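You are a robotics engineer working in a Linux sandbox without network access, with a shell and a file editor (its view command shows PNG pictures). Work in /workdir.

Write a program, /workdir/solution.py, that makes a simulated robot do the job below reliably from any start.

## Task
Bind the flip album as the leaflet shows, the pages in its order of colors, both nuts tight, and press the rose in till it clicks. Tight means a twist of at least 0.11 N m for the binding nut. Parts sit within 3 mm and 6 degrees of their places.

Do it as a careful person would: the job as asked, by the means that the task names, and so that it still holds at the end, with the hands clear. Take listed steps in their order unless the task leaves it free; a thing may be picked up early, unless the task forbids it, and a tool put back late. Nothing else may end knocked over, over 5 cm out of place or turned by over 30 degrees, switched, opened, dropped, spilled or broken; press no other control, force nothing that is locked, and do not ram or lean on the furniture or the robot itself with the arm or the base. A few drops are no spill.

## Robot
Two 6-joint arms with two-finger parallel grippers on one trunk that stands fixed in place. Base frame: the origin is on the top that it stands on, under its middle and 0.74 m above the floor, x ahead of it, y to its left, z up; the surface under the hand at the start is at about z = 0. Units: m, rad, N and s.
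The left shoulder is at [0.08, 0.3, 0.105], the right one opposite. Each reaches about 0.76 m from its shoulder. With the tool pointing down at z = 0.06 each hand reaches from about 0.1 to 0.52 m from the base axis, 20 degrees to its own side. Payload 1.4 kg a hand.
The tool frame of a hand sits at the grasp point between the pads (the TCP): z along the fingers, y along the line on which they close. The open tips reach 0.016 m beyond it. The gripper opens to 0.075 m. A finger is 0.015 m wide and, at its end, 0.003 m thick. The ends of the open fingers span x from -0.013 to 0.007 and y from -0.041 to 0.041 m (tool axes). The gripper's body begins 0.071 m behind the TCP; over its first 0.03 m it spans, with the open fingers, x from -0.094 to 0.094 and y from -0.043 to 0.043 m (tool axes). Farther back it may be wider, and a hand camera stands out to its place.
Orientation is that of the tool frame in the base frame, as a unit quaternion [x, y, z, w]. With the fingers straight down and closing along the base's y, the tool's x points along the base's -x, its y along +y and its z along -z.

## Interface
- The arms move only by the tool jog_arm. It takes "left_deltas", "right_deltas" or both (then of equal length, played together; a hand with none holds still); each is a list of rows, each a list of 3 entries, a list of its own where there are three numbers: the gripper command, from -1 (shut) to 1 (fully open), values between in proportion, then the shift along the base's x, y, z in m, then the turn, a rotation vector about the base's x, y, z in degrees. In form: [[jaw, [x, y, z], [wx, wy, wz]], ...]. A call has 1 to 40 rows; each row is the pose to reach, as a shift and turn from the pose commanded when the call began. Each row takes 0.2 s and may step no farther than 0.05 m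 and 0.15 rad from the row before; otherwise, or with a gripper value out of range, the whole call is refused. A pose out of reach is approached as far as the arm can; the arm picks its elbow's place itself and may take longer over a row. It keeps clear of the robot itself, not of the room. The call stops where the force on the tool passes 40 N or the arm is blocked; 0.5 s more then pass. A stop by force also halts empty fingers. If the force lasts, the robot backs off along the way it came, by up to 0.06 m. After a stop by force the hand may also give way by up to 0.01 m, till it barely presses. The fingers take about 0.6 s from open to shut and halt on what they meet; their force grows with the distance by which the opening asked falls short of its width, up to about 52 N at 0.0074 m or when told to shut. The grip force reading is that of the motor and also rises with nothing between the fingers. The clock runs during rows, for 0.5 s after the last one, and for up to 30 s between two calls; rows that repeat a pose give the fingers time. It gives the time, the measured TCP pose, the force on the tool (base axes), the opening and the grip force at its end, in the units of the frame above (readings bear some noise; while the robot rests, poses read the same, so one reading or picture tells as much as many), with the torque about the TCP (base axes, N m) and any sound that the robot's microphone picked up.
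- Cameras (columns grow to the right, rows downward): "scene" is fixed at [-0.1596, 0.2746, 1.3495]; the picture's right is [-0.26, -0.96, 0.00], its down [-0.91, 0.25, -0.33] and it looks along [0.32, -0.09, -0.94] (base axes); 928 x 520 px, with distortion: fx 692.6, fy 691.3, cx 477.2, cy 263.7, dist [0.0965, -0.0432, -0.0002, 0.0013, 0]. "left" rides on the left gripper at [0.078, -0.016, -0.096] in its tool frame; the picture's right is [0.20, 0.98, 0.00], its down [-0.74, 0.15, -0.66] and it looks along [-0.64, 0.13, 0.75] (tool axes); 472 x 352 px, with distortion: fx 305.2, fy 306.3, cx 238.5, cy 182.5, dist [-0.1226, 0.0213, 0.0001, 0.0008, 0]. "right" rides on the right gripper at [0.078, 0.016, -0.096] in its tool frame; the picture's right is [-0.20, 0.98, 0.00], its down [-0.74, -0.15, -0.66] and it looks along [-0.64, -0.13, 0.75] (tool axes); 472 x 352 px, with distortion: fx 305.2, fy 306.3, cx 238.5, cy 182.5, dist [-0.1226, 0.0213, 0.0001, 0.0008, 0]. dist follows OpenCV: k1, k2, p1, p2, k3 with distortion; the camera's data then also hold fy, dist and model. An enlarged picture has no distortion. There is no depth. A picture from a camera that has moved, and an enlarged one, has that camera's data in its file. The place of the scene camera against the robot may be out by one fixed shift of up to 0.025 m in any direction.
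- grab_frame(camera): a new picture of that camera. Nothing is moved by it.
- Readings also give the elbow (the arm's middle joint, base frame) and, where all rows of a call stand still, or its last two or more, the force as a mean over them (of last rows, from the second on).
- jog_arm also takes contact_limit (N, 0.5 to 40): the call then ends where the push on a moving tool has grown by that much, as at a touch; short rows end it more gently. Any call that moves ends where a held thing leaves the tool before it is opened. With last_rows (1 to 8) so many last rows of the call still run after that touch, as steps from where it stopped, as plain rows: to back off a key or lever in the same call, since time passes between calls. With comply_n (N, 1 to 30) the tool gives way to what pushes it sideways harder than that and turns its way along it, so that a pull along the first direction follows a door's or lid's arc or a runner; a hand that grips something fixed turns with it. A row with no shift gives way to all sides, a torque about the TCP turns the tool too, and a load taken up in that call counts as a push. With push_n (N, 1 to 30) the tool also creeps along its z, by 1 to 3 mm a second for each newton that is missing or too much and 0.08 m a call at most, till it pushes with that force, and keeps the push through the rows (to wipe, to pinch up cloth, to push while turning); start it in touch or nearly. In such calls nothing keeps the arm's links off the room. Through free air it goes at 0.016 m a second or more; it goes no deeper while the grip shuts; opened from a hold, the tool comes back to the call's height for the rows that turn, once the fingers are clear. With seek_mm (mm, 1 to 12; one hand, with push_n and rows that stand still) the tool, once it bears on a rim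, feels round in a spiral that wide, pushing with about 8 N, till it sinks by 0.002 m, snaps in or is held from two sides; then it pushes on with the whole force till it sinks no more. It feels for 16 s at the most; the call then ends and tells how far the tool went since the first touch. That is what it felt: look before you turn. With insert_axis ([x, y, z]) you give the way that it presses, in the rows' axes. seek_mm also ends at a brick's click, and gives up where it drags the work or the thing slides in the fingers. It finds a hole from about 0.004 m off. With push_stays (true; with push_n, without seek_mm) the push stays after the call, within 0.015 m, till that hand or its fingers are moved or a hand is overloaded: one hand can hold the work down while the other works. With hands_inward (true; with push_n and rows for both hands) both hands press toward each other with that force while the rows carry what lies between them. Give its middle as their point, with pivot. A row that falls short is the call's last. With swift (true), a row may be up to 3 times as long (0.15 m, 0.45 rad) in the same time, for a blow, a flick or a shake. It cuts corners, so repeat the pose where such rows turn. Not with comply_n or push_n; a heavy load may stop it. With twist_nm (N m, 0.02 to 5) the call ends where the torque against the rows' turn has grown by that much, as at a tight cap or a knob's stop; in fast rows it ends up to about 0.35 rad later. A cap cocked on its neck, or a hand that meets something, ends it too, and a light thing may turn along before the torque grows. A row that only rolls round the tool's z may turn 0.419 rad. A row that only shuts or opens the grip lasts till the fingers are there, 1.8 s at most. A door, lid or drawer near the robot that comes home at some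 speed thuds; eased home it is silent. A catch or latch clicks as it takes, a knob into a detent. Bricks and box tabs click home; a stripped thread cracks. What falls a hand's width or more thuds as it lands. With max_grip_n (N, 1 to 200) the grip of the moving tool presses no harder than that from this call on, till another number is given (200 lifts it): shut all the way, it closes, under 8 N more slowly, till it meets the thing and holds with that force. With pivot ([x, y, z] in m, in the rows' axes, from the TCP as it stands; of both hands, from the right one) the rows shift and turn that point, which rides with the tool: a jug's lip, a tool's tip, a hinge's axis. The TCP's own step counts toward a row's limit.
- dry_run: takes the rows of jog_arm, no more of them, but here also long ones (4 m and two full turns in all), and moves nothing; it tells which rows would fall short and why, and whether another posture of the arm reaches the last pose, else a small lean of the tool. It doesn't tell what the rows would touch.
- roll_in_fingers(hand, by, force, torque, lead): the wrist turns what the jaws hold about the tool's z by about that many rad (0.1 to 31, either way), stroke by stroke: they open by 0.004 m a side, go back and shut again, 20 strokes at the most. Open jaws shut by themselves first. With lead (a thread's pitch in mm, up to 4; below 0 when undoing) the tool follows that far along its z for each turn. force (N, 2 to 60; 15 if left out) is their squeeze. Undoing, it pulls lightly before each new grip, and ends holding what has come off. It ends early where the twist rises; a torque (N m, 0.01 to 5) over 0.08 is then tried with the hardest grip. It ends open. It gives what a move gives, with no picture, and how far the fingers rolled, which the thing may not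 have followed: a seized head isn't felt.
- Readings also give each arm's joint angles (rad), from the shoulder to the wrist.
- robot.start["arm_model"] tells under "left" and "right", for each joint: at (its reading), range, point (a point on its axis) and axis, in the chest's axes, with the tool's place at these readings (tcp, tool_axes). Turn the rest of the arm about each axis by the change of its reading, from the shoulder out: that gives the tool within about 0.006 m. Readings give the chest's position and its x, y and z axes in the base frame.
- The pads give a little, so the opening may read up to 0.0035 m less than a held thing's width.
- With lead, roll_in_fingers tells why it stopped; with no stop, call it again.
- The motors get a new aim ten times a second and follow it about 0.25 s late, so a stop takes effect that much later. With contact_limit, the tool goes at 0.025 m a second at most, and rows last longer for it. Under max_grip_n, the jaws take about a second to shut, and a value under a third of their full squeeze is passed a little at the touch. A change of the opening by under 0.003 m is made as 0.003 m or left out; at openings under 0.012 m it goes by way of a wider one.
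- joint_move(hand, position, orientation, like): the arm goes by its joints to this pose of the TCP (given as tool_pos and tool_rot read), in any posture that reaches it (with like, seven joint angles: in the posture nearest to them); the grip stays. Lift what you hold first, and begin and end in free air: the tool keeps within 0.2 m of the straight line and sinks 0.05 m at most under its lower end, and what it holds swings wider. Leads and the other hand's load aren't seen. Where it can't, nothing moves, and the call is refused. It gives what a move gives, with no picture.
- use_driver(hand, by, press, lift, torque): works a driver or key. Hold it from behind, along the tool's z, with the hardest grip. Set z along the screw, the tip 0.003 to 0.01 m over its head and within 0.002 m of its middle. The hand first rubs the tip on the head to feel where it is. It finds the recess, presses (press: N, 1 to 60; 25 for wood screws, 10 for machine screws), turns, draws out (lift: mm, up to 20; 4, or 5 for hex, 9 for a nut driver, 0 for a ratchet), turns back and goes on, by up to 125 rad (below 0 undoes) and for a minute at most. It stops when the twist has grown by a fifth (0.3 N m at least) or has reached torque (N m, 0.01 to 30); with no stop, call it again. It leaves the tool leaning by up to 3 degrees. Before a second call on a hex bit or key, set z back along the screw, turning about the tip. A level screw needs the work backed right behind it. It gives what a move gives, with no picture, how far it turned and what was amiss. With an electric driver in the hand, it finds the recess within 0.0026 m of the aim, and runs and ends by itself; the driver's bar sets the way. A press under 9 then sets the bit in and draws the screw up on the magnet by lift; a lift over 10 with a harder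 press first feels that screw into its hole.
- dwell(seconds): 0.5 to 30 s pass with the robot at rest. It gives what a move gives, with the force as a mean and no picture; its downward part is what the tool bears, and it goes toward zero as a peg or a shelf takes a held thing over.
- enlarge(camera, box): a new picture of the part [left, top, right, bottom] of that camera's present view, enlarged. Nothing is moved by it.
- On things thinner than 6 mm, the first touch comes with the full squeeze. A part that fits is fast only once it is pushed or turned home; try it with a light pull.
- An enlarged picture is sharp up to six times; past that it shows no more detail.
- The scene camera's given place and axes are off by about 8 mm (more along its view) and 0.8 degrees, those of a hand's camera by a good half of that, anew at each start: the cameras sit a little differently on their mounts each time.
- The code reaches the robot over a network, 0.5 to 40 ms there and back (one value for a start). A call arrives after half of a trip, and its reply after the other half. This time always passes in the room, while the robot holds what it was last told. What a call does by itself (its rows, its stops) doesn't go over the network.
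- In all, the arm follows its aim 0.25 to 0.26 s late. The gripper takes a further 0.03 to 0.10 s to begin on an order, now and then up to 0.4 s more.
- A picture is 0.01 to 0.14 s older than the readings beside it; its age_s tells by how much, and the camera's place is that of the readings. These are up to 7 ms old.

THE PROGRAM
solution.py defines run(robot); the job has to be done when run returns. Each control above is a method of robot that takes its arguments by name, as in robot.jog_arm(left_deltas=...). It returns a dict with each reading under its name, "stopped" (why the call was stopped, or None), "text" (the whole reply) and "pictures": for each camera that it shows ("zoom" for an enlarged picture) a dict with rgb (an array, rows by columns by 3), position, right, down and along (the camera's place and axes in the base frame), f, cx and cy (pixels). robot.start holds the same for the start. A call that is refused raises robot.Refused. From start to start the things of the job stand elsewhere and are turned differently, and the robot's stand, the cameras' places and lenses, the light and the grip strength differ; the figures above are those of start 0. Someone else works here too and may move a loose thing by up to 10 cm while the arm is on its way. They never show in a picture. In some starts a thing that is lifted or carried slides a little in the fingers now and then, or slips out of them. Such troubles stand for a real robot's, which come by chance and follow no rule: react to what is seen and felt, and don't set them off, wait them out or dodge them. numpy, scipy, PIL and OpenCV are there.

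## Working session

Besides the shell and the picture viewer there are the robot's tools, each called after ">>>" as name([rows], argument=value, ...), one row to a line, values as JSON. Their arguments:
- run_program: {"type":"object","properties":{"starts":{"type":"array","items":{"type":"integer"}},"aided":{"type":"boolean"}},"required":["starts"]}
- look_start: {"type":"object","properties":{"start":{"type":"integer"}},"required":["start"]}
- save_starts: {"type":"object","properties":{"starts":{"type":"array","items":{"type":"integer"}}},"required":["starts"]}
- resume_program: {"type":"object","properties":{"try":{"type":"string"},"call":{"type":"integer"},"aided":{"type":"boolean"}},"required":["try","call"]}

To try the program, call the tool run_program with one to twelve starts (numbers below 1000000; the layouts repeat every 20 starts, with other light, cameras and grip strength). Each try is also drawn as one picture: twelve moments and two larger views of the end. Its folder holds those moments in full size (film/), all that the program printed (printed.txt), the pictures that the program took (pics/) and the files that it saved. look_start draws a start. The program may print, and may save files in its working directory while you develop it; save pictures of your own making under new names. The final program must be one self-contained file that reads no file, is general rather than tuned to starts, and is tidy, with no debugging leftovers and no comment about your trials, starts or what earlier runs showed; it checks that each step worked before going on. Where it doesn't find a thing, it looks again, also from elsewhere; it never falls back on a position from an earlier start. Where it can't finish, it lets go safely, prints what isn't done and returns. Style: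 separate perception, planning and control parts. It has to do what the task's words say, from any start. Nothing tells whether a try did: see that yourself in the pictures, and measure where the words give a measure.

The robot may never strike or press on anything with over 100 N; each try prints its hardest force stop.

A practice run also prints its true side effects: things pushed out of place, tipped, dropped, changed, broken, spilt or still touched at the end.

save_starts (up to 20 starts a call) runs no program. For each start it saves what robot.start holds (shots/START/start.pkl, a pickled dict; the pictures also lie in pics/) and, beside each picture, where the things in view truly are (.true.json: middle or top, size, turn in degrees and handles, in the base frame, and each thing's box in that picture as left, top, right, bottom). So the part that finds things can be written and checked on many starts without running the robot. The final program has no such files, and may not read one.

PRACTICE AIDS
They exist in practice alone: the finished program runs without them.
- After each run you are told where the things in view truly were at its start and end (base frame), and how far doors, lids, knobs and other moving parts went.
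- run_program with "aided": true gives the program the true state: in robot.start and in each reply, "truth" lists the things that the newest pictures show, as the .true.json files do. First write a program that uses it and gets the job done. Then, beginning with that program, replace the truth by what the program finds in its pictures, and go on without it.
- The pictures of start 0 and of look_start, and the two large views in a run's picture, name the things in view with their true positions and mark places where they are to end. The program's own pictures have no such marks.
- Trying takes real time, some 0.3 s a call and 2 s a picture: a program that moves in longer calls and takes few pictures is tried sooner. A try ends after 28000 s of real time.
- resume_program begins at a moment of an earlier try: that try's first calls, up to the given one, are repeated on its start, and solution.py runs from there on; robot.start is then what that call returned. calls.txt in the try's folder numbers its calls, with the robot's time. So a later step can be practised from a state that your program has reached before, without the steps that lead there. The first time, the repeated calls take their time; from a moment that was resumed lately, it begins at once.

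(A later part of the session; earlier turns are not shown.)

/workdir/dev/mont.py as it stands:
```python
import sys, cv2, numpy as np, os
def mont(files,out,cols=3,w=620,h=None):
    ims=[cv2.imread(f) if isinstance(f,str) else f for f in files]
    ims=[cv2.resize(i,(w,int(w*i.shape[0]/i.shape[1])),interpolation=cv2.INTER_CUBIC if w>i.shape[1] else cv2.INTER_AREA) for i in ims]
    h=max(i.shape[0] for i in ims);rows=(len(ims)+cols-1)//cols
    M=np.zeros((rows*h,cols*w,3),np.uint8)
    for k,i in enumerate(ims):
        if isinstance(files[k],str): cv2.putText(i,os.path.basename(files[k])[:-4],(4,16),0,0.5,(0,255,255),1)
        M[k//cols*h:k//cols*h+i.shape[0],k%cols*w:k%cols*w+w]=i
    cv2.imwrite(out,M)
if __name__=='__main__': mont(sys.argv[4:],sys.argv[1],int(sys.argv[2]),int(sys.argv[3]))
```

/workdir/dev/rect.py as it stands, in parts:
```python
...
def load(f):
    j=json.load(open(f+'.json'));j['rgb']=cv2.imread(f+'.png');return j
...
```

>>> run_program(starts=[0,2,4,6,9,11,13,14,18,5], aided=true)

```text
start 0: the program ran to its end; ended at 66 s after 46 calls; force stops 0; side effects: none; picture: runs/009_start0/film.png
truly, at the start (base frame, m): back cover middle [0.164, 0.191, 0.031], turned 152.0 degrees; spacer strip middle [0.435, 0.306, 0.017], turned 0.0 degrees; album page middle [0.34, 0.031, 0.019], turned -90.0 degrees; spacer strip middle [0.435, 0.263, 0.017], turned 0.0 degrees; album page middle [0.254, 0.401, 0.019], turned -90.0 degrees; spacer strip middle [0.435, 0.22, 0.017], turned 0.0 degrees; album page middle [0.426, 0.031, 0.019], turned -90.0 degrees; spacer strip middle [0.435, 0.177, 0.017], turned 0.0 degrees; album page middle [0.426, 0.401, 0.019], turned -90.0 degrees; spacer strip middle [0.435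, 0.134, 0.017], turned 0.0 degrees; album page middle [0.254, 0.031, 0.017], turned -90.0 degrees; front cover middle [0.34, 0.405, 0.017], turned -90.0 degrees; binding nut middle [0.365, -0.126, 0.015], turned -45.0 degrees; binding nut middle [0.336, -0.183, 0.01], turned 19.0 degrees; paper rose middle [0.207, 0.57, 0.016], turned 97.0 degrees; spacer rest middle [0.435, 0.22, 0.011], turned -90.0 degrees
truly, at the end (base frame, m): back cover middle [0.164, 0.191, 0.031], turned 152.0 degrees; spacer strip middle [0.435, 0.306, 0.017], turned 0.0 degrees; album page middle [0.34, 0.031, 0.019], turned -90.0 degrees; spacer strip middle [0.435, 0.263, 0.017], turned 0.0 degrees; album page middle [0.254, 0.401, 0.019], turned -90.0 degrees; spacer strip middle [0.435, 0.22, 0.017], turned 0.0 degrees; album page middle [0.426, 0.031, 0.019], turned -90.0 degrees; spacer strip middle [0.435, 0.177, 0.017], turned 0.0 degrees; album page middle [0.426, 0.401, 0.019], turned -90.0 degrees; spacer strip middle [0.435, 0.134, 0.017], turned 0.0 degrees; album page middle [0.254, 0.031, 0.017], turned -90.0 degrees; front cover middle [0.34, 0.405, 0.017], turned -90.0 degrees; binding nut middle [0.365, -0.126, 0.015], turned -45.0 degrees; binding nut middle [0.336, -0.183, 0.01], turned 19.0 degrees; paper rose middle [0.207, 0.57, 0.016], turned 97.0 degrees; page rest middle [0.34, 0.405, 0.011], turned -90.0 degrees
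no view binding nut
no view binding nut

start 2: the program ran to its end; ended at 66 s after 46 calls; force stops 0; side effects: none; picture: runs/009_start2/film.png
truly, at the start (base frame, m): back cover middle [0.233, 0.209, 0.033], turned -174.0 degrees; spacer strip middle [0.426, 0.26, 0.017], turned 1.0 degrees; album page middle [0.336, -0.016, 0.019], turned -89.0 degrees; spacer strip middle [0.426, 0.217, 0.017], turned 1.0 degrees; album page middle [0.243, 0.352, 0.019], turned -89.0 degrees; spacer strip middle [0.427, 0.174, 0.017], turned 1.0 degrees; album page middle [0.422, -0.015, 0.019], turned -89.0 degrees; spacer strip middle [0.428, 0.131, 0.017], turned 1.0 degrees; album page middle [0.415, 0.355, 0.019], turned -89.0 degrees; spacer strip middle [0.429, 0.088, 0.017], turned 1.0 degrees; album page middle [0.25, -0.018, 0.017], turned -89.0 degrees; front cover middle [0.329, 0.358, 0.017], turned -89.0 degrees; binding nut middle [0.213, -0.184, 0.015], turned 172.0 degrees; binding nut middle [0.157, -0.075, 0.009], turned 24.0 degrees; page rest middle [0.329, 0.358, 0.011], turned -89.0 degrees; spacer rest middle [0.427, 0.174, 0.011], turned -89.0 degrees
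truly, at the end (base frame, m): back cover middle [0.233, 0.209, 0.033], turned -174.0 degrees; spacer strip middle [0.426, 0.26, 0.017], turned 1.0 degrees; album page middle [0.336, -0.016, 0.019], turned -89.0 degrees; spacer strip middle [0.426, 0.217, 0.017], turned 1.0 degrees; album page middle [0.243, 0.352, 0.019], turned -89.0 degrees; spacer strip middle [0.427, 0.174, 0.017], turned 1.0 degrees; album page middle [0.422, -0.015, 0.019], turned -89.0 degrees; spacer strip middle [0.428, 0.131, 0.017], turned 1.0 degrees; album page middle [0.415, 0.355, 0.019], turned -89.0 degrees; spacer strip middle [0.429, 0.088, 0.017], turned 1.0 degrees; album page middle [0.25, -0.018, 0.017], turned -89.0 degrees; front cover middle [0.329, 0.358, 0.017], turned -89.0 degrees; binding nut middle [0.213, -0.184, 0.015], turned 172.0 degrees; binding nut middle [0.157, -0.075, 0.009], turned 24.0 degrees; paper rose middle [0.19, 0.487, 0.016], turned -40.0 degrees; rose holder middle [0.286, 0.487, 0.013], turned -89.0 degrees
no view binding nut
no view binding nut

start 4: the program ran to its end; ended at 64 s after 46 calls; force stops 0; side effects: none; picture: runs/009_start4/film.png
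truly, at the start (base frame, m): back cover middle [0.142, 0.178, 0.03], turned 19.0 degrees; spacer strip middle [0.439, 0.256, 0.017], turned -1.0 degrees; album page middle [0.339, -0.017, 0.019], turned -91.0 degrees; spacer strip middle [0.439, 0.213, 0.017], turned -1.0 degrees; album page middle [0.261, 0.355, 0.019], turned -91.0 degrees; spacer strip middle [0.438, 0.17, 0.017], turned -1.0 degrees; album page middle [0.425, -0.019, 0.019], turned -91.0 degrees; spacer strip middle [0.437, 0.127, 0.017], turned -1.0 degrees; album page middle [0.433, 0.351, 0.019], turned -91.0 degrees; spacer strip middle [0.436, 0.084, 0.017], turned -1.0 degrees; album page middle [0.253, -0.015, 0.017], turned -91.0 degrees; front cover middle [0.347, 0.357, 0.017], turned -91.0 degrees; binding nut middle [0.105, -0.169, 0.009], turned 59.0 degrees; binding nut middle [0.285, -0.121, 0.015], turned 119.0 degrees; paper rose middle [0.359, 0.364, 0.029], turned 99.0 degrees; page rest middle [0.347, 0.357, 0.011], turned -91.0 degrees
truly, at the end (base frame, m): back cover middle [0.142, 0.178, 0.03], turned 19.0 degrees; spacer strip middle [0.439, 0.256, 0.017], turned -1.0 degrees; album page middle [0.339, -0.017, 0.019], turned -91.0 degrees; spacer strip middle [0.439, 0.213, 0.017], turned -1.0 degrees; album page middle [0.261, 0.355, 0.019], turned -91.0 degrees; spacer strip middle [0.438, 0.17, 0.017], turned -1.0 degrees; album page middle [0.425, -0.019, 0.019], turned -91.0 degrees; spacer strip middle [0.437, 0.127, 0.017], turned -1.0 degrees; album page middle [0.433, 0.351, 0.019], turned -91.0 degrees; spacer strip middle [0.436, 0.084, 0.017], turned -1.0 degrees; album page middle [0.253, -0.015, 0.017], turned -91.0 degrees; front cover middle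 [0.347, 0.357, 0.017], turned -91.0 degrees; binding nut middle [0.105, -0.169, 0.009], turned 59.0 degrees; binding nut middle [0.285, -0.121, 0.015], turned 119.0 degrees; paper rose middle [0.359, 0.364, 0.029], turned 99.0 degrees; rose holder middle [0.309, 0.488, 0.013], turned -91.0 degrees
no view binding nut
no view binding nut

start 6: the program ran to its end; ended at 72 s after 50 calls; force stops 0; side effects: none; picture: runs/009_start6/film.png
truly, at the start (base frame, m): back cover middle [0.162, 0.193, 0.031], turned -153.0 degrees; spacer strip middle [0.432, 0.257, 0.017], turned 0.0 degrees; album page middle [0.338, -0.018, 0.019], turned -90.0 degrees; spacer strip middle [0.432, 0.214, 0.017], turned 0.0 degrees; album page middle [0.25, 0.352, 0.019], turned -90.0 degrees; spacer strip middle [0.432, 0.171, 0.017], turned 0.0 degrees; album page middle [0.424, -0.018, 0.019], turned -90.0 degrees; spacer strip middle [0.432, 0.128, 0.017], turned 0.0 degrees; album page middle [0.422, 0.352, 0.019], turned -90.0 degrees; spacer strip middle [0.432, 0.085, 0.017], turned 0.0 degrees; album page middle [0.252, -0.018, 0.017], turned -90.0 degrees; front cover middle [0.336, 0.356, 0.017], turned -90.0 degrees; binding nut middle [0.225, -0.243, 0.011], turned -28.0 degrees; binding nut middle [0.353, -0.21, 0.015], turned 174.0 degrees; paper rose middle [0.34, 0.455, 0.016], turned -116.0 degrees; page rest middle [0.336, 0.356, 0.011], turned -90.0 degrees
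truly, at the end (base frame, m): back cover middle [0.162, 0.193, 0.031], turned -153.0 degrees; spacer strip middle [0.432, 0.257, 0.017], turned 0.0 degrees; album page middle [0.338, -0.018, 0.019], turned -90.0 degrees; spacer strip middle [0.432, 0.214, 0.017], turned 0.0 degrees; album page middle [0.25, 0.352, 0.019], turned -90.0 degrees; spacer strip middle [0.432, 0.171, 0.017], turned 0.0 degrees; album page middle [0.424, -0.018, 0.019], turned -90.0 degrees; spacer strip middle [0.432, 0.128, 0.017], turned 0.0 degrees; album page middle [0.422, 0.352, 0.019], turned -90.0 degrees; spacer strip middle [0.432, 0.085, 0.017], turned 0.0 degrees; album page middle [0.252, -0.018, 0.017], turned -90.0 degrees; front cover middle [0.336, 0.356, 0.017], turned -90.0 degrees; binding nut middle [0.225, -0.243, 0.011], turned -28.0 degrees; binding nut middle [0.353, -0.21, 0.015], turned 174.0 degrees; paper rose middle [0.34, 0.455, 0.016], turned -116.0 degrees; rose holder middle [0.296, 0.486, 0.013], turned -90.0 degrees

start 9: the program ran to its end; ended at 74 s after 46 calls; force stops 0; side effects: none; picture: runs/009_start9/film.png
truly, at the start (base frame, m): back cover middle [0.265, 0.217, 0.033], turned -57.0 degrees; spacer strip middle [0.44, 0.301, 0.017], turned -1.0 degrees; album page middle [0.342, 0.027, 0.019], turned -91.0 degrees; spacer strip middle [0.44, 0.258, 0.017], turned -1.0 degrees; album page middle [0.26, 0.398, 0.019], turned -91.0 degrees; spacer strip middle [0.439, 0.215, 0.017], turned -1.0 degrees; album page middle [0.428, 0.026, 0.019], turned -91.0 degrees; spacer strip middle [0.439, 0.172, 0.017], turned -1.0 degrees; album page middle [0.432, 0.396, 0.019], turned -91.0 degrees; spacer strip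 middle [0.438, 0.129, 0.017], turned -1.0 degrees; album page middle [0.256, 0.028, 0.017], turned -91.0 degrees; front cover middle [0.346, 0.401, 0.017], turned -91.0 degrees; binding nut middle [0.1, -0.025, 0.009], turned 0.0 degrees; binding nut middle [0.284, -0.069, 0.015], turned 15.0 degrees; paper rose middle [0.323, 0.648, 0.011], turned 58.0 degrees; spacer rest middle [0.439, 0.215, 0.011], turned -91.0 degrees
truly, at the end (base frame, m): back cover middle [0.265, 0.217, 0.033], turned -57.0 degrees; spacer strip middle [0.44, 0.301, 0.017], turned -1.0 degrees; album page middle [0.342, 0.027, 0.019], turned -91.0 degrees; spacer strip middle [0.44, 0.258, 0.017], turned -1.0 degrees; album page middle [0.26, 0.398, 0.019], turned -91.0 degrees; spacer strip middle [0.439, 0.215, 0.017], turned -1.0 degrees; album page middle [0.428, 0.026, 0.019], turned -91.0 degrees; spacer strip middle [0.439, 0.172, 0.017], turned -1.0 degrees; album page middle [0.432, 0.396, 0.019], turned -91.0 degrees; spacer strip middle [0.438, 0.129, 0.017], turned -1.0 degrees; album page middle [0.256, 0.028, 0.017], turned -91.0 degrees; front cover middle [0.346, 0.401, 0.017], turned -91.0 degrees; binding nut middle [0.1, -0.025, 0.009], turned 0.0 degrees; binding nut middle [0.284, -0.069, 0.015], turned 15.0 degrees; paper rose middle [0.323, 0.648, 0.011], turned 58.0 degrees; page rest middle [0.346, 0.401, 0.011], turned -91.0 degrees
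no view binding nut
no view binding nut

start 11: the program ran to its end; ended at 72 s after 50 calls; force stops 0; side effects: none; picture: runs/009_start11/film.png
truly, at the start (base frame, m): back cover middle [0.176, 0.191, 0.031], turned -28.0 degrees; spacer strip middle [0.446, 0.251, 0.017], turned -1.0 degrees; album page middle [0.345, -0.021, 0.019], turned -91.0 degrees; spacer strip middle [0.445, 0.208, 0.017], turned -1.0 degrees; album page middle [0.268, 0.351, 0.019], turned -91.0 degrees; spacer strip middle [0.444, 0.165, 0.017], turned -1.0 degrees; album page middle [0.431, -0.023, 0.019], turned -91.0 degrees; spacer strip middle [0.443, 0.122, 0.017], turned -1.0 degrees; album page middle [0.44, 0.346, 0.019], turned -91.0 degrees; spacer strip middle [0.442, 0.079, 0.017], turned -1.0 degrees; album page middle [0.259, -0.019, 0.017], turned -91.0 degrees; front cover middle [0.354, 0.353, 0.017], turned -91.0 degrees; binding nut middle [0.201, -0.19, 0.015], turned 76.0 degrees; paper rose middle [0.218, 0.46, 0.016], turned -35.0 degrees; page rest middle [0.354, 0.353, 0.011], turned -91.0 degrees; spacer rest middle [0.444, 0.165, 0.011], turned -91.0 degrees
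truly, at the end (base frame, m): back cover middle [0.176, 0.191, 0.031], turned -28.0 degrees; spacer strip middle [0.446, 0.251, 0.017], turned -1.0 degrees; album page middle [0.345, -0.021, 0.019], turned -91.0 degrees; spacer strip middle [0.445, 0.208, 0.017], turned -1.0 degrees; album page middle [0.268, 0.351, 0.019], turned -91.0 degrees; spacer strip middle [0.444, 0.165, 0.017], turned -1.0 degrees; album page middle [0.431, -0.023, 0.019], turned -91.0 degrees; spacer strip middle [0.443, 0.122, 0.017], turned -1.0 degrees; album page middle [0.44, 0.346, 0.019], turned -91.0 degrees; spacer strip middle [0.442, 0.079, 0.017], turned -1.0 degrees; album page middle [0.259, -0.019, 0.017], turned -91.0 degrees; front cover middle [0.354, 0.353, 0.017], turned -91.0 degrees; binding nut middle [0.201, -0.19, 0.015], turned 76.0 degrees; paper rose middle [0.218, 0.46, 0.016], turned -35.0 degrees; rose holder middle [0.317, 0.483, 0.013], turned -91.0 degrees; page rest middle [0.354, 0.353, 0.011], turned -91.0 degrees

start 13: the program ran to its end; ended at 79 s after 50 calls; force stops 0; side effects: none; picture: runs/009_start13/film.png
truly, at the start (base frame, m): back cover middle [0.282, 0.216, 0.033], turned 4.0 degrees; spacer strip middle [0.435, 0.256, 0.017], turned 0.0 degrees; album page middle [0.34, -0.019, 0.019], turned -90.0 degrees; spacer strip middle [0.435, 0.213, 0.017], turned 0.0 degrees; album page middle [0.254, 0.351, 0.019], turned -90.0 degrees; spacer strip middle [0.435, 0.17, 0.017], turned 0.0 degrees; album page middle [0.426, -0.019, 0.019], turned -90.0 degrees; spacer strip middle [0.435, 0.127, 0.017], turned 0.0 degrees; album page middle [0.426, 0.351, 0.019], turned -90.0 degrees; spacer strip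 middle [0.435, 0.084, 0.017], turned 0.0 degrees; album page middle [0.254, -0.019, 0.017], turned -90.0 degrees; front cover middle [0.34, 0.355, 0.017], turned -90.0 degrees; binding nut middle [0.231, -0.119, 0.015], turned -79.0 degrees; binding nut middle [0.249, -0.207, 0.015], turned 144.0 degrees; page rest middle [0.34, 0.355, 0.011], turned -90.0 degrees; spacer rest middle [0.435, 0.17, 0.011], turned -90.0 degrees
truly, at the end (base frame, m): back cover middle [0.282, 0.216, 0.033], turned 4.0 degrees; spacer strip middle [0.435, 0.256, 0.017], turned 0.0 degrees; album page middle [0.34, -0.019, 0.019], turned -90.0 degrees; spacer strip middle [0.435, 0.213, 0.017], turned 0.0 degrees; album page middle [0.254, 0.351, 0.019], turned -90.0 degrees; spacer strip middle [0.435, 0.17, 0.017], turned 0.0 degrees; album page middle [0.426, -0.019, 0.019], turned -90.0 degrees; spacer strip middle [0.435, 0.127, 0.017], turned 0.0 degrees; album page middle [0.426, 0.351, 0.019], turned -90.0 degrees; spacer strip middle [0.435, 0.084, 0.017], turned 0.0 degrees; album page middle [0.254, -0.019, 0.017], turned -90.0 degrees; front cover middle [0.34, 0.355, 0.017], turned -90.0 degrees; binding nut middle [0.231, -0.119, 0.015], turned -79.0 degrees; binding nut middle [0.249, -0.207, 0.015], turned 144.0 degrees; paper rose middle [0.274, 0.559, 0.016], turned -23.0 degrees; rose holder middle [0.3, 0.485, 0.013], turned -90.0 degrees

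start 14: the program ran to its end; ended at 60 s after 42 calls; force stops 0; side effects: none; picture: runs/009_start14/film.png
truly, at the start (base frame, m): back cover middle [0.134, 0.131, 0.027], turned 106.0 degrees; spacer strip middle [0.435, 0.156, 0.017], turned 0.0 degrees; album page middle [0.34, -0.119, 0.019], turned -90.0 degrees; spacer strip middle [0.435, 0.113, 0.017], turned 0.0 degrees; album page middle [0.254, 0.251, 0.019], turned -90.0 degrees; spacer strip middle [0.435, 0.07, 0.017], turned 0.0 degrees; album page middle [0.426, -0.119, 0.019], turned -90.0 degrees; spacer strip middle [0.435, 0.027, 0.017], turned 0.0 degrees; album page middle [0.426, 0.251, 0.019], turned -90.0 degrees; spacer strip middle [0.435, -0.016, 0.017], turned 0.0 degrees; album page middle [0.254, -0.119, 0.017], turned -90.0 degrees; front cover middle [0.34, 0.255, 0.017], turned -90.0 degrees; binding nut middle [0.182, -0.182, 0.009], turned -157.0 degrees; binding nut middle [0.515, -0.34, 0.011], turned -168.0 degrees; paper rose middle [0.336, 0.399, 0.016], turned -123.0 degrees; page rest middle [0.34, 0.255, 0.011], turned -90.0 degrees
truly, at the end (base frame, m): back cover middle [0.134, 0.131, 0.027], turned 106.0 degrees; spacer strip middle [0.435, 0.156, 0.017], turned 0.0 degrees; album page middle [0.34, -0.119, 0.019], turned -90.0 degrees; spacer strip middle [0.435, 0.113, 0.017], turned 0.0 degrees; album page middle [0.254, 0.251, 0.019], turned -90.0 degrees; spacer strip middle [0.435, 0.07, 0.017], turned 0.0 degrees; album page middle [0.426, -0.119, 0.019], turned -90.0 degrees; spacer strip middle [0.435, 0.027, 0.017], turned 0.0 degrees; album page middle [0.426, 0.251, 0.019], turned -90.0 degrees; spacer strip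 middle [0.435, -0.016, 0.017], turned 0.0 degrees; album page middle [0.254, -0.119, 0.017], turned -90.0 degrees; front cover middle [0.34, 0.255, 0.017], turned -90.0 degrees; binding nut middle [0.182, -0.182, 0.009], turned -157.0 degrees; binding nut middle [0.515, -0.34, 0.011], turned -168.0 degrees; paper rose middle [0.336, 0.399, 0.016], turned -123.0 degrees; rose holder middle [0.3, 0.385, 0.013], turned -90.0 degrees
no view binding nut
no view binding nut
no view binding nut
no view binding nut

start 18: the program ran to its end; ended at 60 s after 42 calls; force stops 0; side effects: none; picture: runs/009_start18/film.png
truly, at the start (base frame, m): back cover middle [0.193, 0.064, 0.033], turned -11.0 degrees; spacer strip middle [0.385, 0.206, 0.017], turned 0.0 degrees; album page middle [0.29, -0.069, 0.019], turned -90.0 degrees; spacer strip middle [0.385, 0.163, 0.017], turned 0.0 degrees; album page middle [0.204, 0.301, 0.019], turned -90.0 degrees; spacer strip middle [0.385, 0.12, 0.017], turned 0.0 degrees; album page middle [0.376, -0.069, 0.019], turned -90.0 degrees; spacer strip middle [0.385, 0.077, 0.017], turned 0.0 degrees; album page middle [0.376, 0.301, 0.019], turned -90.0 degrees; spacer strip middle [0.385, 0.034, 0.017], turned 0.0 degrees; album page middle [0.204, -0.069, 0.017], turned -90.0 degrees; front cover middle [0.29, 0.305, 0.017], turned -90.0 degrees; binding nut middle [0.088, -0.106, 0.009], turned -121.0 degrees; binding nut middle [0.402, -0.269, 0.015], turned -54.0 degrees; page rest middle [0.29, 0.305, 0.011], turned -90.0 degrees; spacer rest middle [0.385, 0.12, 0.011], turned -90.0 degrees
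truly, at the end (base frame, m): back cover middle [0.193, 0.064, 0.033], turned -11.0 degrees; spacer strip middle [0.385, 0.206, 0.017], turned 0.0 degrees; album page middle [0.29, -0.069, 0.019], turned -90.0 degrees; spacer strip middle [0.385, 0.163, 0.017], turned 0.0 degrees; album page middle [0.204, 0.301, 0.019], turned -90.0 degrees; spacer strip middle [0.385, 0.12, 0.017], turned 0.0 degrees; album page middle [0.376, -0.069, 0.019], turned -90.0 degrees; spacer strip middle [0.385, 0.077, 0.017], turned 0.0 degrees; album page middle [0.376, 0.301, 0.019], turned -90.0 degrees; spacer strip middle [0.385, 0.034, 0.017], turned 0.0 degrees; album page middle [0.204, -0.069, 0.017], turned -90.0 degrees; front cover middle [0.29, 0.305, 0.017], turned -90.0 degrees; binding nut middle [0.088, -0.106, 0.009], turned -121.0 degrees; binding nut middle [0.402, -0.269, 0.015], turned -54.0 degrees; paper rose middle [0.144, 0.35, 0.016], turned 129.0 degrees; rose holder middle [0.25, 0.435, 0.013], turned -90.0 degrees
no view paper rose
no view paper rose
no view binding nut
no view binding nut

start 5: the program ran to its end; ended at 80 s after 50 calls; force stops 0; side effects: none; picture: runs/009_start5/film.png
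truly, at the start (base frame, m): back cover middle [0.219, 0.189, 0.033], turned 104.0 degrees; spacer strip middle [0.428, 0.311, 0.017], turned 1.0 degrees; album page middle [0.336, 0.035, 0.019], turned -89.0 degrees; spacer strip middle [0.428, 0.268, 0.017], turned 1.0 degrees; album page middle [0.246, 0.404, 0.019], turned -89.0 degrees; spacer strip middle [0.429, 0.225, 0.017], turned 1.0 degrees; album page middle [0.422, 0.036, 0.019], turned -89.0 degrees; spacer strip middle [0.429, 0.182, 0.017], turned 1.0 degrees; album page middle [0.418, 0.406, 0.019], turned -89.0 degrees; spacer strip middle [0.43, 0.139, 0.017], turned 1.0 degrees; album page middle [0.25, 0.034, 0.017], turned -89.0 degrees; front cover middle [0.332, 0.409, 0.017], turned -89.0 degrees; binding nut middle [0.434, -0.069, 0.015], turned -70.0 degrees; binding nut middle [0.189, -0.119, 0.015], turned 114.0 degrees; paper rose middle [0.186, 0.472, 0.016], turned 177.0 degrees; spacer rest middle [0.429, 0.225, 0.011], turned -89.0 degrees
truly, at the end (base frame, m): back cover middle [0.219, 0.189, 0.033], turned 104.0 degrees; spacer strip middle [0.428, 0.311, 0.017], turned 1.0 degrees; album page middle [0.336, 0.035, 0.019], turned -89.0 degrees; spacer strip middle [0.428, 0.268, 0.017], turned 1.0 degrees; album page middle [0.246, 0.404, 0.019], turned -89.0 degrees; spacer strip middle [0.429, 0.225, 0.017], turned 1.0 degrees; album page middle [0.422, 0.036, 0.019], turned -89.0 degrees; spacer strip middle [0.429, 0.182, 0.017], turned 1.0 degrees; album page middle [0.418, 0.406, 0.019], turned -89.0 degrees; spacer strip middle [0.43, 0.139, 0.017], turned 1.0 degrees; album page middle [0.25, 0.034, 0.017], turned -89.0 degrees; front cover middle [0.332,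 0.409, 0.017], turned -89.0 degrees; binding nut middle [0.434, -0.069, 0.015], turned -70.0 degrees; binding nut middle [0.189, -0.119, 0.015], turned 114.0 degrees; paper rose middle [0.186, 0.472, 0.016], turned 177.0 degrees; page rest middle [0.332, 0.409, 0.011], turned -89.0 degrees
```

```bash
cd /workdir && python3 - <<'E'
import sys; sys.path.insert(0,'/workdir/dev')
from load import *
D=pickle.load(open('runs/009_start11/out.pkl','rb'))
print([(t['name'],t['centre']) for t in D['truth'] if 'nut' in t['name']])
ims=[o['pic']['rgb'][...,::-1] for o in D['out'] if o['tag']=='survey']
mont(ims,'/tmp/a.png',6,236)
a=cv2.imread('/tmp/a.png');s=D['start']['pictures']['scene']['rgb'][...,::-1]
cv2.imwrite('v/a.png',np.vstack([a,np.pad(s,((0,0),(0,a.shape[1]-s.shape[1]),(0,0)))]))
E
```

```text
[('binding nut', [0.201, -0.19, 0.015]), ('binding nut', [0.28, -0.2, 0.015])]
```

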